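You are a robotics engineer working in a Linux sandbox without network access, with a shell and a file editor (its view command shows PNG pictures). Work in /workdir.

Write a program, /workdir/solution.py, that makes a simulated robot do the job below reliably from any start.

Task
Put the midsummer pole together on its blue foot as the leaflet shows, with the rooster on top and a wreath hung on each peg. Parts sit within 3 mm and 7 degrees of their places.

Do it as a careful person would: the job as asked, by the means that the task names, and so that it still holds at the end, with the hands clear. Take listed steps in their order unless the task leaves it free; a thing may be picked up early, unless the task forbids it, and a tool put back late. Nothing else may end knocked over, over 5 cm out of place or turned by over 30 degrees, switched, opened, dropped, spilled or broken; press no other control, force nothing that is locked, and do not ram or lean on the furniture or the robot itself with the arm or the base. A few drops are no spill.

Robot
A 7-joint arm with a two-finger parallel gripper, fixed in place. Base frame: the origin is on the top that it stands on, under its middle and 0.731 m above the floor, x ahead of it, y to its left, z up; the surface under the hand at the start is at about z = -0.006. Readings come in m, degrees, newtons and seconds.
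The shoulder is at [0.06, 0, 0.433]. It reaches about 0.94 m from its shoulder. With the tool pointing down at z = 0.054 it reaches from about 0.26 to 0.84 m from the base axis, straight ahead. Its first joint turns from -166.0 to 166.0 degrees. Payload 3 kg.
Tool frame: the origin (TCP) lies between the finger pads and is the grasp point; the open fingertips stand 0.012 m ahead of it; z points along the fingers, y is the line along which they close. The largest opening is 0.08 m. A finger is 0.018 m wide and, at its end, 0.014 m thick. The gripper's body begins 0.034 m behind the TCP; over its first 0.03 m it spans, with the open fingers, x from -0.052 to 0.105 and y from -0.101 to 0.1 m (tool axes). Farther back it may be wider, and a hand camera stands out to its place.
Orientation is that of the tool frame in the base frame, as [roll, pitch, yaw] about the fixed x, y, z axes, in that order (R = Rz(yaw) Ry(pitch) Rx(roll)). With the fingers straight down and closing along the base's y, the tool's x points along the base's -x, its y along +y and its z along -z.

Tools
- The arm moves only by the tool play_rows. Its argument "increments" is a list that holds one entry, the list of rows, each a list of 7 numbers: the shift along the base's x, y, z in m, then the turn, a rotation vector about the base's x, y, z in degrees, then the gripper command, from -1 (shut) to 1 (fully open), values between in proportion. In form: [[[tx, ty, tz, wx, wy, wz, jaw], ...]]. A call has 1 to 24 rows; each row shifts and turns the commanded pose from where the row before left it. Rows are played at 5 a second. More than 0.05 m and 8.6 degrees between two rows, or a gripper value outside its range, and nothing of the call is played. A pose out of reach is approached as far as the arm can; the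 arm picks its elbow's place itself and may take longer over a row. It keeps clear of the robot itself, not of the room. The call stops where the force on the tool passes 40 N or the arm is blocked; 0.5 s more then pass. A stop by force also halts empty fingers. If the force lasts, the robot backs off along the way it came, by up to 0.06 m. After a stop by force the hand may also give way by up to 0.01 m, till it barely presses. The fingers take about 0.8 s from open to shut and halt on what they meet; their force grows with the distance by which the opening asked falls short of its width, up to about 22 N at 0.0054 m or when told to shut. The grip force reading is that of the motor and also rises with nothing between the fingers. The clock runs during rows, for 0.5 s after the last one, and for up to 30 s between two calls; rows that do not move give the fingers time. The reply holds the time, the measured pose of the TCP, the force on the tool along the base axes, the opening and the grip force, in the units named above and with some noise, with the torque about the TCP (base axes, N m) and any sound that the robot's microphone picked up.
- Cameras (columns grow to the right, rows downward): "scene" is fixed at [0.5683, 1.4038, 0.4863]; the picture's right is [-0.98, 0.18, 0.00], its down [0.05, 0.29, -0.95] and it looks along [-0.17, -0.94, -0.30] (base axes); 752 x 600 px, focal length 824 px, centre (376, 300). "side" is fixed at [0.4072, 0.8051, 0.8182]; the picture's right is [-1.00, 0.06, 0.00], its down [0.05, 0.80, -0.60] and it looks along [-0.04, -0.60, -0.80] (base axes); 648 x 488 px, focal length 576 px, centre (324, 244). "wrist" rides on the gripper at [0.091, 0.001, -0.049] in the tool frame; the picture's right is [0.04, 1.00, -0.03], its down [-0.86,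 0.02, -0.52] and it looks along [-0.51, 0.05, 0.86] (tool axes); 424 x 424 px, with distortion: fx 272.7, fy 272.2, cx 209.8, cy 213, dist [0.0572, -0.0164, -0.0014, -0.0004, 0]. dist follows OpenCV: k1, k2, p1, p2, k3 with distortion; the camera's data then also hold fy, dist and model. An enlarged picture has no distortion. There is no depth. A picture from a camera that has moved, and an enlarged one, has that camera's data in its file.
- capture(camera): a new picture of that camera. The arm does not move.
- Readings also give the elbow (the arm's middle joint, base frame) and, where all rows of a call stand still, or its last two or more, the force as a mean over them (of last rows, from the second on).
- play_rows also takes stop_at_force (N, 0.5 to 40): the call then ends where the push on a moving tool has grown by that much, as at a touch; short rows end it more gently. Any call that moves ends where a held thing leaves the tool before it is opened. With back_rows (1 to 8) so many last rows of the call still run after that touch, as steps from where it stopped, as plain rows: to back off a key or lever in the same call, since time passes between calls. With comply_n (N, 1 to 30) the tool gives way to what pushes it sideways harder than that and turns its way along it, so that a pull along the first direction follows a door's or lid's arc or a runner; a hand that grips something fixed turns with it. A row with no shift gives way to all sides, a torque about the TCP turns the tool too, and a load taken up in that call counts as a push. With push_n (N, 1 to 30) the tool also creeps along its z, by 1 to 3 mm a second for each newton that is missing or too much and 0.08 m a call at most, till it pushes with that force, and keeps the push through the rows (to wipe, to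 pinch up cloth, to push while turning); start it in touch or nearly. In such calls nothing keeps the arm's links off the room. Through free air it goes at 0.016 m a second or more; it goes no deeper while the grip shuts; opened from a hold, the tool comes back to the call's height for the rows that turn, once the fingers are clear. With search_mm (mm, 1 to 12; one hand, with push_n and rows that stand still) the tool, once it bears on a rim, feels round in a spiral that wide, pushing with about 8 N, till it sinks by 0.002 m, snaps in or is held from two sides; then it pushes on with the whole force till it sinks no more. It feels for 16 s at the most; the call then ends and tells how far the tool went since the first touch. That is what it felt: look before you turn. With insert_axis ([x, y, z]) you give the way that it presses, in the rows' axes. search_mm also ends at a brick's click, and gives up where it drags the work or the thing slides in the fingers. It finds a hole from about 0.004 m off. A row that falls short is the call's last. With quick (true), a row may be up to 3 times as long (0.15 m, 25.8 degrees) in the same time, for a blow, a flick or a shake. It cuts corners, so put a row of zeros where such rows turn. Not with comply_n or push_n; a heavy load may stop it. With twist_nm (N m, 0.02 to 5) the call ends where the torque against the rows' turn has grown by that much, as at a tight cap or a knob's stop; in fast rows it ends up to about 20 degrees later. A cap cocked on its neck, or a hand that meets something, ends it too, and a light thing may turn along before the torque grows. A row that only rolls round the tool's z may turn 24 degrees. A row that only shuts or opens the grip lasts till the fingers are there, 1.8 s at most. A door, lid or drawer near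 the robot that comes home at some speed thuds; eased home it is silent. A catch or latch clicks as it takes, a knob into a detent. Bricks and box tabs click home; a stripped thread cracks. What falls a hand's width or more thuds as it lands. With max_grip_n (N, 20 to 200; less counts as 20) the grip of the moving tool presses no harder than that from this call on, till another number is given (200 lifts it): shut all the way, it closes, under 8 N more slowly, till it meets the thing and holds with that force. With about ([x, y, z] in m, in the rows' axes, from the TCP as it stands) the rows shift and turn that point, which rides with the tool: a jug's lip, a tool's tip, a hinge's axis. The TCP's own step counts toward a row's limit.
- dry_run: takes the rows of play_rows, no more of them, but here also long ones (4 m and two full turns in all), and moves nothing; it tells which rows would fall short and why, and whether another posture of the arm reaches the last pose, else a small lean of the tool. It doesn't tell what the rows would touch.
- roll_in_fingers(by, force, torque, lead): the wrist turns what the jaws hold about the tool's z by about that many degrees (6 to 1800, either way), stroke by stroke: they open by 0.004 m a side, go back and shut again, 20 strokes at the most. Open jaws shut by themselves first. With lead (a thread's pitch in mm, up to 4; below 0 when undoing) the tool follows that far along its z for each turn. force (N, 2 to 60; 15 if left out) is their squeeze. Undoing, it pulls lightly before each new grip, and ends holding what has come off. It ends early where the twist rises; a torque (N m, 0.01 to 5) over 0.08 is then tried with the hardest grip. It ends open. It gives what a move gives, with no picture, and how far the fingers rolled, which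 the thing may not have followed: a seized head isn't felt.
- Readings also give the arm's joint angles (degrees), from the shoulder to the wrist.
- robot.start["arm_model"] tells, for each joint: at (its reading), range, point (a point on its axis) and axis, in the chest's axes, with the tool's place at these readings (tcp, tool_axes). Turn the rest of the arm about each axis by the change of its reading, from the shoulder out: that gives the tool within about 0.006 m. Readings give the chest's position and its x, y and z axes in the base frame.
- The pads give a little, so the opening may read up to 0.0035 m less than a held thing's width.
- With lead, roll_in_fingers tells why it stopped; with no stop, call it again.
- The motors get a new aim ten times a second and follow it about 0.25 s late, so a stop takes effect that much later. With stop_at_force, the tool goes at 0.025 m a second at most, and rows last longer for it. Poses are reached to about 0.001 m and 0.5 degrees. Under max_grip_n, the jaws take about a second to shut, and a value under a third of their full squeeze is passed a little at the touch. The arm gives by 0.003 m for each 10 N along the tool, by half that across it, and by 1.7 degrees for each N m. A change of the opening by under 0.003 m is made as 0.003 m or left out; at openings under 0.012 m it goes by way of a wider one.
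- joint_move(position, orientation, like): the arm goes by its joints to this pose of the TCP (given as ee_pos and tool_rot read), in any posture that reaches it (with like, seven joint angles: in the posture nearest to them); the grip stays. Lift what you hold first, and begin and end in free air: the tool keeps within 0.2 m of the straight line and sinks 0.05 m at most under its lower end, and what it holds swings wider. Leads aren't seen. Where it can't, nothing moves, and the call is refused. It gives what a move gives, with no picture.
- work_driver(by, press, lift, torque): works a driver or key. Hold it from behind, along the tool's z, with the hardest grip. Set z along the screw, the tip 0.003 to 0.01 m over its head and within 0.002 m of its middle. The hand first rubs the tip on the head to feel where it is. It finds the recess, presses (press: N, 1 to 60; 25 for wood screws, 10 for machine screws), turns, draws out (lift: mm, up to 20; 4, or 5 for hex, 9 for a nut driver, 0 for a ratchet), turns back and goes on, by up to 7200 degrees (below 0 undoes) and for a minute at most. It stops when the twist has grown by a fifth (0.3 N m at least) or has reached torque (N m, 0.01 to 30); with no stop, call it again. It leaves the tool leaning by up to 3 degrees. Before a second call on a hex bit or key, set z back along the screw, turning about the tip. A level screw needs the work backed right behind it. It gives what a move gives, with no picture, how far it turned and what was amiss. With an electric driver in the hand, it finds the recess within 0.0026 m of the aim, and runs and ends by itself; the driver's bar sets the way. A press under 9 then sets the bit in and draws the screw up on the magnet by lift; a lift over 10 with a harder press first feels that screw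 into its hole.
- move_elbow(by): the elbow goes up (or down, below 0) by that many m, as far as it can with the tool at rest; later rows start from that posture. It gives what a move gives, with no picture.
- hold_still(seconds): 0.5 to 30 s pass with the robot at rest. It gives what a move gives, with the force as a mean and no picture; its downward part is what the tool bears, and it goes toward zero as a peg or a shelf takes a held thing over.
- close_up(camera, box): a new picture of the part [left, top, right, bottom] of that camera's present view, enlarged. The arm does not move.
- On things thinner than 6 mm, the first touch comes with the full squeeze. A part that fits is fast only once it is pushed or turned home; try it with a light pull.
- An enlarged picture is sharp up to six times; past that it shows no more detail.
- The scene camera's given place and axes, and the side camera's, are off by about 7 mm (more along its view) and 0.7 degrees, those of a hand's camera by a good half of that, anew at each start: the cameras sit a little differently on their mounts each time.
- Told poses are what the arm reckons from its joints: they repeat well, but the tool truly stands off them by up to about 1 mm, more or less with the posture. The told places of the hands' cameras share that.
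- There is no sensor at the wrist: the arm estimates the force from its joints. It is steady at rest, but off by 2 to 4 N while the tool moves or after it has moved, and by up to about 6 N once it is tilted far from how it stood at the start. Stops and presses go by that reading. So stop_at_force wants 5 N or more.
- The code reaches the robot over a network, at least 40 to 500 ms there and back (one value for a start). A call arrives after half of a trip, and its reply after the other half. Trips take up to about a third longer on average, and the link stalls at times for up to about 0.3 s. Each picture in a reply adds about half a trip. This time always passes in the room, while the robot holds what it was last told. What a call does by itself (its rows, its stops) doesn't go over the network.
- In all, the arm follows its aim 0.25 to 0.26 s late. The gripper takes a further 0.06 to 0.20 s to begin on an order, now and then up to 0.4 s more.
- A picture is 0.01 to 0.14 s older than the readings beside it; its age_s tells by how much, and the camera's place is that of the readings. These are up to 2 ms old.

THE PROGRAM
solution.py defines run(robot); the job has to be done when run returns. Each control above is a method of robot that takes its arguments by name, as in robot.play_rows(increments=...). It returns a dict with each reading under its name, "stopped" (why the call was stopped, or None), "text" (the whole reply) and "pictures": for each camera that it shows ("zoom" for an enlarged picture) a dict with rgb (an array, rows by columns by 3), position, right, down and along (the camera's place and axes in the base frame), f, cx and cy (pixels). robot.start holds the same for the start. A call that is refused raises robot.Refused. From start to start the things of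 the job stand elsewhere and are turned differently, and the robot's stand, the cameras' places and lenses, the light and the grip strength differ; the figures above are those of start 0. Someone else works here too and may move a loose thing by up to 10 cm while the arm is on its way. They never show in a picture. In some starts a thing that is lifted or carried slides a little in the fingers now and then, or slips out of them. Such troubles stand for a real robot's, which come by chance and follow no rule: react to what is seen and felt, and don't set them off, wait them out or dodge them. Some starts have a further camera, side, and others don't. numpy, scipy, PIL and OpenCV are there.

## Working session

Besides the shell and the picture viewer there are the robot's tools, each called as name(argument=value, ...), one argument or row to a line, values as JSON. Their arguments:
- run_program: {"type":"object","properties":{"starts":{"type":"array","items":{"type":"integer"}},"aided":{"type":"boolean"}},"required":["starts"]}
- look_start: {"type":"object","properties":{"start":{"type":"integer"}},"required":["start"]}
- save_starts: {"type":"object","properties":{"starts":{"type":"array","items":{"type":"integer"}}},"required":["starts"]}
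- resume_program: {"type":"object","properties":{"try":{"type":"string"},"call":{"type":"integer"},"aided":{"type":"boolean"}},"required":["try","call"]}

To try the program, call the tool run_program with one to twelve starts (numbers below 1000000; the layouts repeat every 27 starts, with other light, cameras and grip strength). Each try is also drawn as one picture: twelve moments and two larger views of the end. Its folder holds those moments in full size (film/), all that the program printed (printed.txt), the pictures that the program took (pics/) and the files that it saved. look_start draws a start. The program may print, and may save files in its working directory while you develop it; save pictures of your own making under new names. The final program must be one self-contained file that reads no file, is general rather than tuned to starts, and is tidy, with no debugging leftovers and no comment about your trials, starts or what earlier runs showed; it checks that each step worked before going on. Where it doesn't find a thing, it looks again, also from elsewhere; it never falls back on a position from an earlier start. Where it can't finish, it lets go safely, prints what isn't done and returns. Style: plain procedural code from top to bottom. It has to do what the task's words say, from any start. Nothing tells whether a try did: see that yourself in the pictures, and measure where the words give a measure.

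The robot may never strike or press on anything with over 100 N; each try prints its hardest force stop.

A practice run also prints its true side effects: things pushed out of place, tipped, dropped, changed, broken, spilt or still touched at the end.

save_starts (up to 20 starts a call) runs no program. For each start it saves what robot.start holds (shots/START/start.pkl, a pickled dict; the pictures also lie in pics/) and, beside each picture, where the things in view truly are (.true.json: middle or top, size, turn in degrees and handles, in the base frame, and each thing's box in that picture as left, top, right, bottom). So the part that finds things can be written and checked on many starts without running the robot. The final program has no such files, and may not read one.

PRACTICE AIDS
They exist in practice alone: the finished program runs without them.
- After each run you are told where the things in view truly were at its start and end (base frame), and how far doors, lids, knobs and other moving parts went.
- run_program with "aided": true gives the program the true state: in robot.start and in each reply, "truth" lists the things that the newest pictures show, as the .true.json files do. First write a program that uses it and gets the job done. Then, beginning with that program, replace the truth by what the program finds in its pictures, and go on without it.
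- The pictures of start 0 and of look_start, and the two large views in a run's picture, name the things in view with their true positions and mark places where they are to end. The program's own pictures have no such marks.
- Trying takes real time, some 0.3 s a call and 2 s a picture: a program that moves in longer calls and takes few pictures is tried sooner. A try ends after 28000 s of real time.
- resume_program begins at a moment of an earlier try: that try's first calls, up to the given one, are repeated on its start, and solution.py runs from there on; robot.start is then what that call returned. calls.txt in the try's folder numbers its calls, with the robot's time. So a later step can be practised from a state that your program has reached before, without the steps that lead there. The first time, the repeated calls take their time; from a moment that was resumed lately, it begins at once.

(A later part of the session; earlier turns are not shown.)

```bash
cd /workdir && wc -l src/*.py dev/*.py && cat src/a_geometry.py src/b_vision.py
```

```text
  179 src/a_geometry.py
  139 src/b_vision.py
  223 src/c_arm.py
  196 src/d_look.py
  185 src/e_survey.py
  136 src/f_plan.py
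  254 src/g_work.py
   28 dev/collect.py
   57 dev/env.py
   94 dev/hooks.py
   47 dev/shape.py
   26 dev/t1.py
   11 dev/t10.py
   19 dev/t2.py
    6 dev/t3.py
   11 dev/t4.py
   29 dev/t5.py
   13 dev/t6.py
   22 dev/t7.py
   23 dev/t8.py
   28 dev/t9.py
 1726 total
"""Put the midsummer pole together on its foot, step by step as the leaflet shows.

The parts are found by their colours and outlines. Each one is measured closely with the
hand's camera before it is gripped, again in the hand, and once more where it has been put.
Poses are 4 x 4 matrices in metres; the shapes of the parts are written in millimetres.
"""
from itertools import product

import cv2
import numpy as np
from scipy.spatial import ConvexHull, cKDTree
from scipy.spatial.transform import Rotation

MM = 0.001
UP = np.array([0.0, 0.0, 1.0])


# ---------------------------------------------------------------- poses

def frame(place=(0, 0, 0), turn=(0, 0, 0)):
    """A pose from a place in m and a rotation vector in degrees."""
    pose = np.eye(4)
    pose[:3, :3] = cv2.Rodrigues(np.radians(np.array(turn, float)))[0]
    pose[:3, 3] = place
    return pose


def at(x, y, z):
    return frame(np.array([x, y, z]) * MM)


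def about(axis, degrees):
    return frame(turn=np.eye(3)["xyz".index(axis)] * degrees)


def inverse(pose):
    return np.linalg.inv(pose)


def carry(pose, points):
    return np.asarray(points) @ pose[:3, :3].T + pose[:3, 3]


def turn_between(a, b):
    """The rotation vector (degrees, outer axes) that takes pose a to pose b."""
    return Rotation.from_matrix(b[:3, :3] @ a[:3, :3].T).as_rotvec(degrees=True)


def apart(a, b):
    """Distance (m) and angle (degrees) between two poses."""
    return np.linalg.norm(a[:3, 3] - b[:3, 3]), np.linalg.norm(turn_between(a, b))


# ---------------------------------------------------------------- the parts

def block(x, y, z, bevel=0.3):
    corners = np.array(list(product(x, y, z)), float)
    inward = np.sign(corners.mean(0) - corners) * bevel
    return np.vstack([corners + inward * (1 - axis) for axis in np.eye(3)])


def squares(*levels):
    return np.array([(x * side / 2, y * side / 2, z) for side, z in levels
                     for x, y in product((-1, 1), repeat=2)])


def discs(*levels, corners=24):
    angles = np.arange(corners) * 2 * np.pi / corners
    return np.array([(r * np.cos(a), r * np.sin(a), z) for r, z in levels for a in angles])


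def slab(outline, thickness):
    return np.array([(x, side * thickness / 2, z) for x, z in outline for side in (-1, 1)])


def around(points, times):
    return [carry(about("z", 360 * k / times), points) for k in range(times)]


def hoop(radius, tube, z):
    section = discs((tube, 0), corners=12)[:, [0, 2, 1]] + (radius, 0, z)
    piece = np.vstack([section, carry(about("z", 22.5), section)])
    return [("leafy", points) for points in around(piece, 16)]


def solid(paint, points):
    """A convex piece with its bounding planes; a flat one is a mere mark on a face."""
    points = np.array(points, float) * MM
    planes = None
    if np.linalg.matrix_rank(points - points[0], tol=1e-6) == 3:
        planes = np.unique(ConvexHull(points).equations.round(6), axis=0)
    return {"paint": paint, "points": points, "planes": planes}


def skin(solids):
    """Points about 3 mm apart all over a part, for the checks of clearance."""
    points = []
    for piece in solids:
        if piece["planes"] is not None:
            for a, b, c in piece["points"][ConvexHull(piece["points"]).simplices]:
                n = int(max(np.linalg.norm(b - a), np.linalg.norm(c - a)) / (3 * MM)) + 1
                u, v = np.triu_indices(n + 1)
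                points.append(a + np.outer(u / n, b - a) + np.outer(1 - v / n, c - a))
    points = np.vstack(points)
    return points[np.unique(np.round(points / (3 * MM)), axis=0, return_index=True)[1]]


PEG_X, PEG_Z = 64, 7.5
PEG = discs((2, -9), (2, -28.5))[:, [0, 2, 1]]
PEG_HEAD = discs((3.5, -28.5), (3.5, -31))[:, [0, 2, 1]]
SPOKE = discs((1.4, 10), (1.4, 21), corners=8)[:, [2, 0, 1]] + (0, 0, 4)
TENON_FACE = np.array([(4.3, y, z) for y in (-4.2, 4.2) for z in (130, 160.5)])
SHAPES = {
    "foot": [("blue", block((-43, 43), (-43, 43), (0, 18), 0.4)),
             ("blue", block((-16, 16), (-16, 16), (17, 40))),
             ("plain", squares((31.6, 40))), ("hole", squares((12.8, 40)))],
    "pole": [("plain", squares((9, 0), (12, 2.5), (12, 28))),
             ("leafy", discs((9, 28), (9.6, 33), (9.6, 70), (9, 75))),
             ("plain", discs((6.1, 75), (6.1, 130))),
             ("plain", squares((8.5, 130), (8.5, 160.5), (5.5, 163))),
             *[("plain", face) for face in around(TENON_FACE, 4)]],
    "garland": [*hoop(24, 4.6, 4.2), ("green", discs((10.5, 0), (10.5, 14))),
                ("hole", discs((6.5, 14))), *[("wood", spoke) for spoke in around(SPOKE, 4)]],
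    "crossbar": [("green", block((-82, 82), (-9, 9), (0, 15))),
                 ("hole", squares((9.2, 15))), ("hole", squares((9.2, 0))),
                 *[("gold", piece + (x, 0, PEG_Z)) for piece in (PEG, PEG_HEAD)
                   for x in (-PEG_X, PEG_X)]],
    "spire": [("green", block((-9, 9), (-9, 9), (0, 23))),
              ("leafy", discs((6.3, 23), (6.3, 45))), ("green", discs((6, 45), (6, 49), (5, 50))),
              ("gold", discs((2, 50), (2, 61), (0.8, 63)))],
    "rooster": [("gold", discs((6.1, 0), (6.1, 16))),
                *[("gold", slab(outline, 12)) for outline in (
                    [(-6.2, 16), (6, 16), (12, 21), (14, 29), (-13.5, 25), (-11.5, 20)],
                    [(3.8, 27), (14, 28), (14.8, 37), (14.4, 41), (10.6, 41.8), (7.1, 40.3)],
                    [(14, 33), (18.3, 35.3), (14, 37.6)],
                    [(-3, 27), (-7.7, 35.2), (-11.7, 38.4), (-17.6, 37.9), (-19.8, 32), (-18.8, 25)])]],
    "wreath": hoop(22.2, 4.8, 0),
}
SOLIDS = {kind: [solid(*piece) for piece in pieces] for kind, pieces in SHAPES.items()}
SKIN = {kind: skin(solids) for kind, solids in SOLIDS.items()}
BOARD_HALF, BOARD_THICKNESS = np.array([0.28, 0.11]), 0.006

# The leaflet's steps: what each part goes onto, where it ends on that, and how far it slides on.
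SEATS = {
    "pole": ("foot", at(0, 0, 12), 28),
    "garland": ("pole", at(0, 0, 75), 88),
    "crossbar": ("pole", at(0, 0, 130), 33),
    "spire": ("crossbar", at(0, 0, 15), 18),
    "rooster": ("spire", at(0, 0, 50), 13),
    "first wreath": ("crossbar", at(-PEG_X, -19, PEG_Z - 15.7), 0),
    "second wreath": ("crossbar", at(PEG_X, -19, PEG_Z - 15.7), 0),
}
QUARTERS = [about("z", angle) for angle in range(0, 360, 90)]
# The turns that leave each part as it is.
ALIKE = {"foot": QUARTERS, "pole": QUARTERS, "garland": QUARTERS, "spire": QUARTERS,
         "crossbar": [np.eye(4)], "rooster": [np.eye(4)],
         "wreath": [about("x", flip) @ about("z", angle) for flip in (0, 180) for angle in range(0, 360, 15)]}
# How each part may rest, upright first: its tilt, and the turn about the vertical that repeats it.
RESTS = {
    "foot": [(np.eye(4), 90)],
    "pole": [(np.eye(4), 90), (about("y", 90), 360)],
    "garland": [(np.eye(4), 90)],
    "crossbar": [(np.eye(4), 360), (about("x", -90), 180)],
    "spire": [(np.eye(4), 90), (about("y", 90), 360)],
    "rooster": [(np.eye(4), 360), (about("x", 90), 360), (about("x", -90), 360)],
    "wreath": [(about("x", 90), 180), (np.eye(4), 1)],
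}


def kind_of(name):
    return name.split()[-1]


def skin_of(name, pose):
    return carry(pose, SKIN[kind_of(name)])


def middle_of(name, pose):
    return skin_of(name, pose).mean(0)


# ---------------------------------------------------------------- fitting outlines to pictures

GREEN, BLUE, GOLD, DARK, WARM = range(5)
# For each paint: the colour map that falls at its outline, and how true that outline is (mm).
PAINTS = {"green": (GREEN, 0.15), "leafy": (GREEN, 0.5), "blue": (BLUE, 0.2), "gold": (GOLD, 0.2),
          "hole": (DARK, 0.15), "wood": (WARM, 0.25), "plain": (-1, 0.2)}


def colour_maps(rgb):
    """How green, blue, golden, dark and warm each pixel is."""
    r, g, b = np.moveaxis(np.asarray(rgb, np.float32), -1, 0)
    level = np.maximum(np.maximum(r, g), b) + 15
    return np.stack([np.clip((g - np.maximum(r, b)) / level / 0.2, 0, 1),
                     np.clip(np.minimum(b - r, 3 * (b - g)) / level / 0.45, 0, 1),
                     np.clip((np.minimum(r, g) - b - 2 * np.maximum(g - r, 0)) / level / 0.6, 0, 1),
                     -0.6 * np.log(level),
                     np.clip((r - g) / level / 0.3, -1, 1)], axis=-1)


def pixels(view, points):
    """Where points, given in the camera's own frame, lie in its picture."""
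    return view["centre"] + view["f"] * points[..., :2] / np.maximum(points[..., 2:], 0.01)


def in_picture(view, spots, border=0.0):
    size = np.array(view["rgb"].shape[1::-1])
    return np.all((spots >= border) & (spots <= size - 1 - border), axis=-1)


def ray_entry(piece, origin, rays):
    """At what multiple of each ray a convex piece is entered; infinite if it is missed."""
    entry = np.full(len(rays), np.inf)
    middle = piece["points"].mean(0)
    radius = np.linalg.norm(piece["points"] - middle, axis=1).max()
    toward = middle - origin
    near = toward @ toward - (rays @ toward) ** 2 / (rays ** 2).sum(1) < radius ** 2
    if near.any():
        slope = rays[near] @ piece["planes"][:, :3].T + 1e-12
        t = -(piece["planes"][:, :3] @ origin + piece["planes"][:, 3]) / slope
        first, last = np.where(slope < 0, t, 0).max(1), np.where(slope > 0, t, np.inf).min(1)
        entry[near] = np.where(first < last, first, np.inf)
    return entry


def outline(view, kind, pose, others):
    """Samples along the visible outline of a part; all poses are in the camera's frame."""
    samples = []
    for index, piece in enumerate(SOLIDS[kind]):
        spots = pixels(view, carry(pose, piece["points"]))
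        ring = cv2.convexHull(spots.astype(np.float32), returnPoints=False)[:, 0]
        if cv2.contourArea(spots[ring].astype(np.float32)) < 4:
            continue
        after = np.roll(ring, -1)
        sides = spots[after] - spots[ring]
        lengths = np.linalg.norm(sides, axis=1)
        ends = np.cumsum(lengths)
        way = np.arange(1, ends[-1], 5.0)
        side = np.searchsorted(ends, way)
        share = ((ends[side] - way) / lengths[side])[:, None]
        points = share * piece["points"][ring[side]] + (1 - share) * piece["points"][after[side]]
        normals = sides[side][:, ::-1] * (1, -1) / lengths[side, None]
        samples.append(np.c_[points, normals, np.tile((index, *PAINTS[piece["paint"]]), (len(way), 1))])
    samples = np.vstack(samples + [np.zeros((0, 8))])
    samples = samples[in_picture(view, pixels(view, carry(pose, samples[:, :3])), 3)]
    points = carry(pose, samples[:, :3])
    outward = np.c_[samples[:, 3:5], np.zeros(len(samples))]
    rays = np.vstack([points - 0.4 * MM * outward, points + 0.7 * MM * outward])
    ahead = 1 - 2.5 * MM / np.linalg.norm(points, axis=1)
    keep = np.ones(len(samples), bool)
    for number, (solids, place) in enumerate([(SOLIDS[kind], pose), *others]):
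        origin, turned = inverse(place)[:3, 3], rays @ place[:3, :3]
        for index, piece in enumerate(solids):
            if piece["planes"] is not None:
                inner, outer = ray_entry(piece, origin, turned).reshape(2, -1)
                colour = PAINTS[piece["paint"]][0]
                merged = np.isfinite(outer) & (samples[:, 6] == colour) & (colour >= 0)
                own = (samples[:, 5] == index) & (number == 0)
                keep &= own | ~(merged | (np.minimum(inner, outer) < ahead))
    return samples[keep]


def edges_across(view, spots, normals, colours, reach):
    """Offsets (pixels) and strengths of the edges that cross each sample's normal."""
    step = max(0.7, reach / 14)
    offsets = np.arange(-16, 17) * step
    image = cv2.GaussianBlur(view["rgb"].astype(np.float32), (0, 0), 0.7 * step)
    strip = 0
    for aside in (-1.5, 0, 1.5):
        line = (spots + aside * normals[:, ::-1] * (1, -1))[:, None] + offsets[:, None] * normals[:, None]
        strip = strip + cv2.remap(image, line.astype(np.float32), None, cv2.INTER_LINEAR,
                                  borderMode=cv2.BORDER_REPLICATE) / 3
    change = np.linalg.norm(strip[:, 2:] - strip[:, :-2], axis=2) / 60
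    tint = colour_maps(strip)[np.arange(len(spots)), :, colours]
    fall = np.maximum(tint[:, :-2] - tint[:, 2:], 0) * 3
    response = np.where(colours[:, None] < 0, 1.5 * change, np.sqrt(change * fall))
    left, middle, right = response[:, :-2], response[:, 1:-1], response[:, 2:]
    peak = (middle > left) & (middle >= right)
    shift = np.where(peak, 0.5 * (left - right) / np.minimum(left - 2 * middle + right, -1e-9), 0)
    return offsets[2:-2] + shift * step, peak * middle ** 2 / (middle ** 2 + 0.3 ** 2)


def fit_outline(views, placed, spread, reaches):
    """Fit the numbers x of placed(x, view), the part's pose in each view's camera frame.

    spread holds how far each number may be from zero, reaches how far (mm) edges are sought in
    each round. Returns x and, for each view, the share of the outline that lies on edges.
    """
    spread = np.array(spread, float)
    x = np.zeros(len(spread))
    for reach in reaches:
        shares, terms = np.zeros(len(views)), []
        for number, view in enumerate(views):
            pose = placed(x * spread, view)
            samples = outline(view, view["kind"], pose, view["others"])
            if len(samples) < 10:
                continue
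            points, normals = samples[:, :3], samples[:, 3:5]
            spots = pixels(view, carry(pose, points))
            scale = view["f"] * MM / np.median(carry(pose, points)[:, 2])
            moved = [pixels(view, carry(placed((x + d) * spread, view), points)) for d in 0.01 * np.eye(len(x))]
            slopes = ((moved - spots) * normals).sum(2).T / 0.01
            offsets, strengths = edges_across(view, spots, normals, samples[:, 6].astype(int), reach * scale)
            terms.append((number, slopes, offsets, strengths, np.hypot(0.5, samples[:, 7] * scale), reach * scale))
        step = np.zeros(len(x))
        for narrowing in (0.6, 0.5, 0.4, 0.3, 0.2, 0.15):
            matrix, vector = np.eye(len(x)), -x
            for number, slopes, offsets, strengths, noise, span in terms:
                window = np.hypot(narrowing * span, 1.5 * noise)
                votes = strengths * np.exp(-0.5 * ((offsets - (slopes @ step)[:, None]) / window[:, None]) ** 2)
                best = np.arange(len(votes)), votes.argmax(1)
                weights = votes[best] / (noise ** 2 + (0.05 * span) ** 2) * min(1, 60 / len(votes))
                matrix = matrix + slopes.T @ (slopes * weights[:, None])
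                vector = vector + slopes.T @ (weights * offsets[best])
                shares[number] = votes[best].mean()
            step = np.linalg.solve(matrix, vector)
        x = x + step
    return x * spread, shares
```

```bash
cd /workdir && cat src/c_arm.py src/d_look.py
```

```text
# ---------------------------------------------------------------- the arm: reach and clearance

SHOULDER = np.array([0.06, 0.0])
STAND = solid("plain", block((-205, 160), (-135, 230), (65, 103)))
STAND_POINTS = np.array([(x, y, z) for x in np.linspace(-205, 160, 25) for y in np.linspace(-135, 230, 25)
                         for z in (65, 103)]) * MM
SAFE_HEIGHT = 0.33
FINGER = np.array([[(-9, 9), (0, 14.5), (-6, 12)], [(-9, 9), (5, 20), (-14, -6)], [(-11, 11), (8, 26), (-34, -14)]])
HAND = np.array([[(-21, 21), (-102, 102), (-105, -34)], [(-53, -20), (-20, 20), (-85, -43)],
                 [(72, 112), (-20, 20), (-88, -43)], [(20, 80), (-8, 8), (-100, -70)],
                 [(-46, 85), (-88, 105), (-148, -100)], [(-47, 47), (-47, 47), (-280, -148)]])
FINGERS = 2 * len(FINGER)


def hand_boxes(opening):
    """The hand as boxes (mm, tool frame), the fingers first."""
    finger = FINGER + np.array([[0], [opening / MM / 2], [0]])
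    return np.vstack([finger, np.sort(finger * [[1], [-1], [1]]), HAND])


def box_distances(boxes, points):
    """The least distance (m) of each box to points that are given in the boxes' frame."""
    boxes, points = boxes.astype(np.float32), np.ascontiguousarray(points.T / MM, np.float32)
    x, y, z = (np.maximum(boxes[:, axis, :1] - points[axis], points[axis] - boxes[:, axis, 1:]) for axis in range(3))
    outside = np.sqrt(np.maximum(x, 0) ** 2 + np.maximum(y, 0) ** 2 + np.maximum(z, 0) ** 2)
    return (outside + np.minimum(np.maximum(np.maximum(x, y), z), 0)).min(1, initial=100.0) * MM


def arm_chain(w, joints):
    """The tool's pose, and a point and the axis of each joint, at these joint angles."""
    model = w["robot"].start["arm_model"]
    pose, points, axes = frame(w["robot"].start["chest position"]), [], []
    for axis, point, change in zip(np.array(model["axis"]), model["point"], joints - model["at"]):
        points.append(carry(pose, point))
        axes.append(pose[:3, :3] @ axis)
        turn = frame(turn=axis * change)
        turn[:3, 3] = point - turn[:3, :3] @ point
        pose = pose @ turn
    tool = frame(model["tcp"])
    tool[:3, :3] = np.transpose(model["tool_axes"])
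    return pose @ tool, np.array(points), np.array(axes)


def posture(w, pose):
    """Joint angles with the elbow up that reach a pose, or None."""
    limits = np.array(w["robot"].start["arm_model"]["range"])
    wrist = carry(pose, (0, 0, -0.21))[:2] - SHOULDER
    if np.linalg.norm(wrist) < 0.235:
        return None
    azimuth = np.degrees(np.arctan2(wrist[1], wrist[0]))
    heading = np.degrees(np.arctan2(pose[0, 1] + pose[1, 0], pose[0, 0] - pose[1, 1]))
    middle = limits[6].mean()
    joints = np.array([azimuth, 20, 0, 135, 0, 25, (azimuth - heading - middle) % 360 - 180 + middle])
    freedom = np.array([1, 1, 0.1, 1, 1, 1, 1])
    for _ in range(25):
        tool, points, axes = arm_chain(w, joints)
        error = np.r_[pose[:3, 3] - tool[:3, 3], 0.3 * np.radians(turn_between(tool, pose))]
        if np.linalg.norm(error) < 3e-4:
            spare = np.minimum(joints - limits[:, 0], limits[:, 1] - joints)
            return joints if np.all(spare > (8, 8, 8, 3, 8, 6, 10)) and joints[3] > 35 else None
        slopes = np.vstack([np.cross(axes, tool[:3, 3] - points).T, 0.3 * axes.T]) * freedom
        change = np.degrees(freedom * (slopes.T @ np.linalg.solve(slopes @ slopes.T + 1e-4 * np.eye(6), error)))
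        joints = joints + change * min(1, 25 / np.abs(change).max())
    return None


def obstacles(w, but=None):
    """Points on everything known that the hand must not touch."""
    return np.vstack([STAND_POINTS, w["clutter"], *[
        skin_of(name, pose) for name, pose in w["poses"].items() if name not in (but, w["held"])]])


def hand_gaps(tool, opening, points):
    """The room left by the points round the fingers, and round the rest of the hand."""
    gaps = box_distances(hand_boxes(opening), carry(inverse(tool), points))
    return gaps[:FINGERS].min(), gaps[FINGERS:].min()


def hand_corners(tool, opening):
    return carry(tool, hand_boxes(opening)[:, range(3), list(product((0, 1), repeat=3))] * MM)


def forearm_gap(w, joints, points):
    """The room left by the points round the wrist and forearm, taken as a row of balls."""
    _, places, axes = arm_chain(w, joints)
    wrist, back, aside = places[5], -axes[4], axes[5]
    balls = [(wrist, 0.058), (wrist + 0.04 * aside, 0.058), (wrist + 0.08 * aside, 0.056),
             (wrist + 0.09 * aside + 0.07 * back, 0.04), (wrist + 0.08 * aside + 0.13 * back, 0.04),
             (wrist + 0.05 * aside + 0.18 * back, 0.056), (wrist + 0.23 * back, 0.065)]
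    return min(np.linalg.norm(points - middle, axis=1).min() - radius for middle, radius in balls)


def overreach(w, tool):
    """How deep the hand dips into the unchecked room beside the strip where the parts lie."""
    points = hand_corners(tool, 0.04).reshape(-1, 3)
    a, b = w["strip"]
    along = np.clip((points[:, :2] - a) @ (b - a) / ((b - a) @ (b - a) + 1e-9), 0, 1)
    aside = np.linalg.norm(points[:, :2] - a - along[:, None] * (b - a), axis=1)
    return max(0.0, (np.minimum(3.5 * (aside - 0.15), 0.29) - (points[:, 2] - w["ground"])).max())


def room(w, tool, joints, points):
    """The least room round the hand, the forearm and what is held."""
    gap = min(*hand_gaps(tool, w["reading"]["width"], points), forearm_gap(w, joints, points),
              hand_corners(tool, w["reading"]["width"])[..., 2].min() - w["ground"] - 0.015)
    if w["held"]:
        pose, shape = tool @ w["grip"], SKIN[kind_of(w["held"])]
        bounds = np.c_[shape.min(0), shape.max(0)][None] / MM
        gap = min(gap, box_distances(bounds, carry(inverse(pose), points))[0],
                  carry(pose, shape)[:, 2].min() - w["ground"] - 0.015)
    return gap


# ---------------------------------------------------------------- moving

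class Trouble(Exception):
    """A step did not work out."""


def pose_read(reading):
    pose = frame(reading["ee_pos"])
    pose[:3, :3] = Rotation.from_euler("xyz", reading["tool_rot"], degrees=True).as_matrix()
    return pose


def tool_pose(w):
    return pose_read(w["reading"])


def note(w, reading):
    """Keep the newest readings, and notice when the held part is gone."""
    w["reading"] = reading
    if w["held"] and reading["width"] < 0.5 * w["held width"]:
        name, w["held"] = w["held"], None
        del w["poses"][name]
        raise Trouble(f"the {name} slipped out of the fingers")


def play(w, steps, **options):
    """Play rows of shift and turn with the present grip; returns why they stopped, if they did."""
    rows = [[*map(float, step), w["opening"] / 0.04 - 1] for step in steps]
    for first in range(0, len(rows), 24):
        note(w, w["robot"].play_rows(increments=[rows[first:first + 24]], **options))
        if w["reading"]["stopped"]:
            break
    return w["reading"]["stopped"]


def rows_between(start, goal, stride):
    whole = np.r_[goal[:3, 3] - start[:3, 3], turn_between(start, goal)]
    count = int(max(np.linalg.norm(whole[:3]) / stride, np.linalg.norm(whole[3:]) / 6)) + 1
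    return [whole / count] * count


def glide(w, goal, stride=0.015, **options):
    """Move the tool straight to a pose."""
    return play(w, rows_between(tool_pose(w), goal, stride) + [np.zeros(6)], **options)


def set_opening(w, opening):
    w["opening"] = float(np.clip(opening, 0, 0.08))
    play(w, np.zeros((2, 6)))


def above(w, pose, height):
    """A reachable pose at that height over the given one, shifted or rolled if need be."""
    outward = np.r_[pose[:2, 3] - SHOULDER, 0]
    for shift, roll in product((0, 0.03, -0.03, 0.06, -0.06, 0.1, -0.1, 0.15, 0.2), (0, 25, -25)):
        way = outward / np.linalg.norm(outward) * shift + UP * max(0, height - pose[2, 3])
        high = frame(way) @ pose @ about("z", roll)
        if posture(w, high) is not None:
            return high
    return pose


def route_to(w, goal):
    """Poses and postures that lead to a pose over whatever stands in the way; none if there is no way."""
    points, here = obstacles(w), tool_pose(w)
    start, end = np.array(w["reading"]["joint angles"], float), posture(w, goal)
    if end is None:
        return []
    ends = room(w, here, start, points), room(w, goal, end, points)
    routes = [[goal]]
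    for height in (0.14, 0.22, SAFE_HEIGHT, SAFE_HEIGHT + 0.1):
        first, last = above(w, here, height), above(w, goal, height)
        routes += [[first, goal], [last, goal], [first, last, goal]]
    for route in routes:
        postures = [start] + [posture(w, pose) for pose in route]
        if any(joints is None for joints in postures):
            continue
        passed = (joints for a, b in zip(postures, postures[1:])
                  for joints in np.linspace(a, b, int((np.abs(b - a) / (2, 2, 3, 2, 6, 6, 8)).max()) + 3)[1:])
        for joints in passed:
            tool = arm_chain(w, joints)[0]
            wanted = min(0.03, *[gap - 0.004 + 0.1 * apart(tool, pose)[0] for gap, pose in zip(ends, (here, goal))])
            if room(w, tool, joints, points) < wanted \
                    or overreach(w, tool) > max(overreach(w, here), overreach(w, goal)) + 0.03:
                break
        else:
            return list(zip(route, postures[1:]))
    return []


def travel(w, goal):
    route = route_to(w, goal)
    if not route:
        raise Trouble("there is no clear way")
    for pose, joints in route:
        swing(w, pose, joints)


def swing(w, pose, joints):
    if np.abs(joints - w["reading"]["joint angles"]).max() < 8 and np.all(apart(tool_pose(w), pose) < np.array([MM, 1])):
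        return
    angles = Rotation.from_matrix(pose[:3, :3]).as_euler("xyz", degrees=True)
    try:
        note(w, w["robot"].joint_move(position=pose[:3, 3].tolist(), orientation=angles.tolist(), like=joints.tolist()))
    except w["robot"].Refused:
        glide(w, pose, 0.025)
    if w["reading"]["stopped"] or apart(tool_pose(w), pose)[0] > 0.01:
        raise Trouble(f"a move fell short ({w['reading']['stopped']})")


# ---------------------------------------------------------------- looking

def told_pose(picture):
    pose = frame(picture["position"])
    pose[:3, :3] = Rotation.from_matrix(np.c_[picture["right"], picture["down"], picture["along"]]).as_matrix()
    return pose


def take_view(w, camera, points=None, margin=0.006):
    """A picture without distortion: of all that the camera sees, or enlarged round some points."""
    first = w["robot"].start["pictures"][camera]
    size = np.array(first["rgb"].shape[1::-1])
    low, high = np.zeros(2), size
    if points is not None:
        told = tool_pose(w) @ w["mount"] if camera == "wrist" else told_pose(first)
        local = carry(inverse(told @ w["fixes"][camera]), points)
        flat = np.clip(local[:, :2] / np.maximum(local[:, 2:], 0.01), -1, 1)
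        flat *= 1 + first.get("dist", [0])[0] * (flat ** 2).sum(1, keepdims=True)
        spots = np.clip(flat * first["f"] + (first["cx"], first["cy"]), 0, size)
        extent = np.ptp(spots, axis=0) + 2 * margin * first["f"] / max(np.median(local[:, 2]), 0.05)
        half = size * np.clip((extent / size).max(), 1 / 6, 1) / 2
        middle = np.clip((spots.min(0) + spots.max(0)) / 2, half, size - half)
        low, high = middle - half, middle + half
    picture = w["robot"].close_up(camera=camera, box=[int(round(v)) for v in (*low, *high)])["pictures"]["zoom"]
    told = told_pose(picture)
    return {"camera": camera, "rgb": np.asarray(picture["rgb"]), "f": picture["f"], "told": told,
            "centre": np.array([picture["cx"], picture["cy"]]) - 0.5, "clock": w["reading"]["clock"],
            "tool": told @ inverse(w["mount"]) if camera == "wrist" else tool_pose(w),
            "hand": [solid("plain", block(*box)) for box in hand_boxes(w["reading"]["width"])
                     [:FINGERS if camera == "wrist" else None]]}


def eye(w, view):
    """The pose that takes base coordinates to those of the view's camera."""
    return inverse(view["told"] @ w["fixes"][view["camera"]])


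def with_others(w, view, name):
    """The view, with everything that may hide the named part."""
    bodies = [(view["hand"], view["tool"]), ([STAND], np.eye(4))]
    for other, pose in w["poses"].items():
        if other != name:
            bodies.append((SOLIDS[kind_of(other)], view["tool"] @ w["grip"] if other == w["held"] else pose))
    return {**view, "kind": kind_of(name), "others": [(solids, eye(w, view) @ pose) for solids, pose in bodies]}


def unhidden(bodies, points):
    """Which points are in plain sight of a camera at the origin."""
    clear = np.ones(len(points), bool)
    for solids, pose in bodies:
        origin, rays = inverse(pose)[:3, 3], points @ pose[:3, :3]
        for piece in solids:
            if piece["planes"] is not None:
                clear &= ray_entry(piece, origin, rays) > 0.99
    return clear


def measure(w, name, pose, views, spread, reaches=(4, 2, 1, 1)):
    """Refine a part's pose on the views; returns it and how well it fits each of them.

    spread is how far it may shift (mm) and turn (degrees) along the axes of the base.
    The arm's readings are slightly off in each posture, so older views may shift a little.
    """
    pivot = frame(middle_of(name, pose))
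    rest = inverse(pivot) @ pose
    older = sorted({view["clock"] for view in views})[:-1]
    views = [{**with_others(w, view, name), "pivot": eye(w, view) @ pivot} for view in views]

    def placed(x, view):
        seen = view["pivot"] @ frame(x[:3] * MM, x[3:6]) @ rest
        if view["clock"] in older:
            seen[:3, 3] += x[6:].reshape(-1, 3)[older.index(view["clock"])] * MM
        return seen

    x, shares = fit_outline(views, placed, [*spread, *[0.4] * 3 * len(older)], reaches)
    return pivot @ frame(x[:3] * MM, x[3:6]) @ rest, shares


def pointing(heading, tilt):
    """The hand turned downward, with its camera toward the heading and raised by the tilt."""
    return about("z", heading) @ about("x", 180) @ about("y", tilt)


def aimed(w, spot, heading, tilt, distance):
    """The tool's pose at which the hand's camera has the spot in view from that distance."""
    tool = pointing(heading, tilt)
    return frame(spot - carry(tool @ w["mount"], np.array([0, -0.15, 1]) * distance)) @ tool


def go_and_face(w, name, target, distance, avoid=()):
    """Take the hand's camera to where it sees the target points, and not as in the given views."""
    points, middle, here = obstacles(w), target.mean(0), np.array(w["reading"]["joint angles"])
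    bodies = [([STAND], np.eye(4))] + [(SOLIDS[kind_of(other)], pose) for other, pose in w["poses"].items()
                                      if other not in (name, w["held"])]
    found = []
    for farther in (0, 0.05, 0.11, 0.18):
        for heading, tilt in product(range(0, 360, 30), (0, -15, 20, 40)):
            tool = aimed(w, middle, heading, tilt, distance + farther)
            joints = posture(w, tool) if tool[2, 3] > w["ground"] + 0.095 else None
            if joints is None or room(w, tool, joints, points) < 0.025:
                continue
            camera = inverse(tool @ w["mount"])
            seen = unhidden([(solids, camera @ pose) for solids, pose in bodies],
                            carry(camera, target[::len(target) // 12 + 1])).mean()
            repeated = sum(max(0, 1 - np.linalg.norm(camera[2, :3] - eye(w, view)[2, :3]) / 0.6) for view in avoid)
            found.append((np.abs(joints - here).max() / 150 + abs(tilt) / 25 + 15 * farther + 8 * (1 - seen)
                          + 60 * overreach(w, tool) + 5 * repeated, tool))
        if found and min(cost for cost, _ in found) < 1.5 + 15 * farther:
            break
    for _, tool in sorted(found, key=lambda entry: entry[0])[:4]:
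        if route_to(w, tool):
            return travel(w, tool)
    raise Trouble("there is no place to look from")


# ---------------------------------------------------------------- finding the parts

COLOUR = {"foot": BLUE, "rooster": GOLD}
CELL = 1.5 * MM


def coloured_spots(w, colour, views, centre, radius):
    """Places on the desk where the views show something of that colour."""
    ticks = np.arange(-radius, radius, 0.004)
    grid = np.stack(np.meshgrid(centre[0] + ticks, centre[1] + ticks), axis=-1)
    best = np.zeros(grid.shape[:2], np.float32)
    grain, heights = (8, [0.018]) if colour == BLUE else (2, [0.008, 0.028, 0.05])
    for height in heights:
        points = np.dstack([grid, np.full(best.shape, w["ground"] + height)])
        total, count = np.zeros_like(best), np.zeros_like(best)
        for view in views:
            spots = pixels(view, carry(eye(w, view), points)).astype(np.float32)
            total += cv2.remap(colour_maps(view["rgb"])[..., colour], spots, None, cv2.INTER_LINEAR)
            count += in_picture(view, spots)
        agreed = (total / np.maximum(count, min(2, len(views)))) ** 2
        best = np.maximum(best, cv2.GaussianBlur(agreed, (0, 0), grain) - 0.7 * cv2.GaussianBlur(agreed, (0, 0), 5 * grain))
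    best = cv2.GaussianBlur(best, (0, 0), 0.75 * grain)
    reach = np.linalg.norm(grid - SHOULDER, axis=2)
    peaks = (best == cv2.dilate(best, np.ones((11, 11)))) & (best > 0.03) & (reach > 0.12) & (reach < 0.88)
    return grid[peaks][np.argsort(-best[peaks])][:30]


def coloured_core(kind):
    """The pieces of a part that have its telling colour, and their middle."""
    pieces = [piece["points"] for piece in SOLIDS[kind] if PAINTS[piece["paint"]][0] == COLOUR.get(kind, GREEN)]
    return pieces, np.vstack(pieces).mean(0)


def match_near(w, kind, turns, spot, views):
    """The resting pose near a spot whose silhouette stands out best in the part's colour."""
    colour, (pieces, core) = COLOUR.get(kind, GREEN), coloured_core(kind)
    half = int(np.linalg.norm(np.vstack(pieces) - core, axis=1).max() * 1.15 / CELL) + 5
    shifts = np.array(list(product(np.arange(-20, 21) * CELL, np.arange(-20, 21) * CELL, [0])))
    height = w["ground"] + carry(turns[0], core)[2] - skin_of(kind, turns[0])[:, 2].min()
    middle, patches = np.r_[spot, height], []
    for view in views:
        camera = eye(w, view)
        local = carry(camera, middle)
        if in_picture(view, pixels(view, local)) and unhidden(
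                [(view["hand"], camera @ view["tool"]), ([STAND], camera)], local[None])[0]:
            scale, origin = local[2] / view["f"] / CELL, pixels(view, local)
            warp = np.c_[np.eye(2) * scale, half + 30 - origin * scale]
            patch = cv2.warpAffine(cv2.GaussianBlur(view["rgb"], (0, 0), 0.35 / scale), warp, (2 * half + 61,) * 2)
            lookup = np.round((pixels(view, carry(camera, middle + shifts)) - origin) * scale).astype(int)
            patches.append((view, camera, scale, origin, colour_maps(patch)[..., colour], np.clip(lookup + 30, 0, 60)))
    best = (0.0, np.eye(4))
    for turn in turns if patches else []:
        pose, scores = frame(middle - carry(turn, core)) @ turn, []
        for view, camera, scale, origin, patch, lookup in patches:
            mask = np.zeros((2 * half + 1,) * 2, np.float32)
            for points in pieces:
                spots = (pixels(view, carry(camera @ pose, points)) - origin) * scale + half
                cv2.fillConvexPoly(mask, cv2.convexHull(np.round(spots * 16).astype(np.int32)), 1, cv2.LINE_8, 4)
            rim = cv2.dilate(mask, np.ones((7, 7))) - mask
            pattern = mask / max(mask.sum(), 1) - rim / max(rim.sum(), 1)
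            scores.append(cv2.matchTemplate(patch, pattern, cv2.TM_CCORR)[lookup[:, 1], lookup[:, 0]])
        scores = np.sum(scores, axis=0) / max(len(scores), min(2, len(views)))
        if scores.max() > best[0]:
            best = (scores.max(), frame(shifts[scores.argmax()]) @ pose)
    return best


def candidates(w, kind, views, spots, rests):
    """Likely poses of a kind of part near the spots, with their scores, the best first."""
    found = []
    for spot, rest in product(spots, rests):
        tilt, period = RESTS[kind][rest]
        stride = 90 if rest == 0 and kind in ("pole", "garland", "spire") else 10 if kind == "crossbar" else 15
        turns = [about("z", angle) @ tilt for angle in range(0, 180 if kind == "crossbar" else period, stride)]
        score, pose = match_near(w, kind, turns, spot, views)
        if score > 0.15:
            turns = [about("z", angle) @ frame(-pose[:3, 3]) @ pose for angle in (-8, -4, 0, 4, 8)]
            found.append(match_near(w, kind, turns, carry(pose, coloured_core(kind)[1])[:2], views))
    return sorted(found, key=lambda entry: -entry[0])
```

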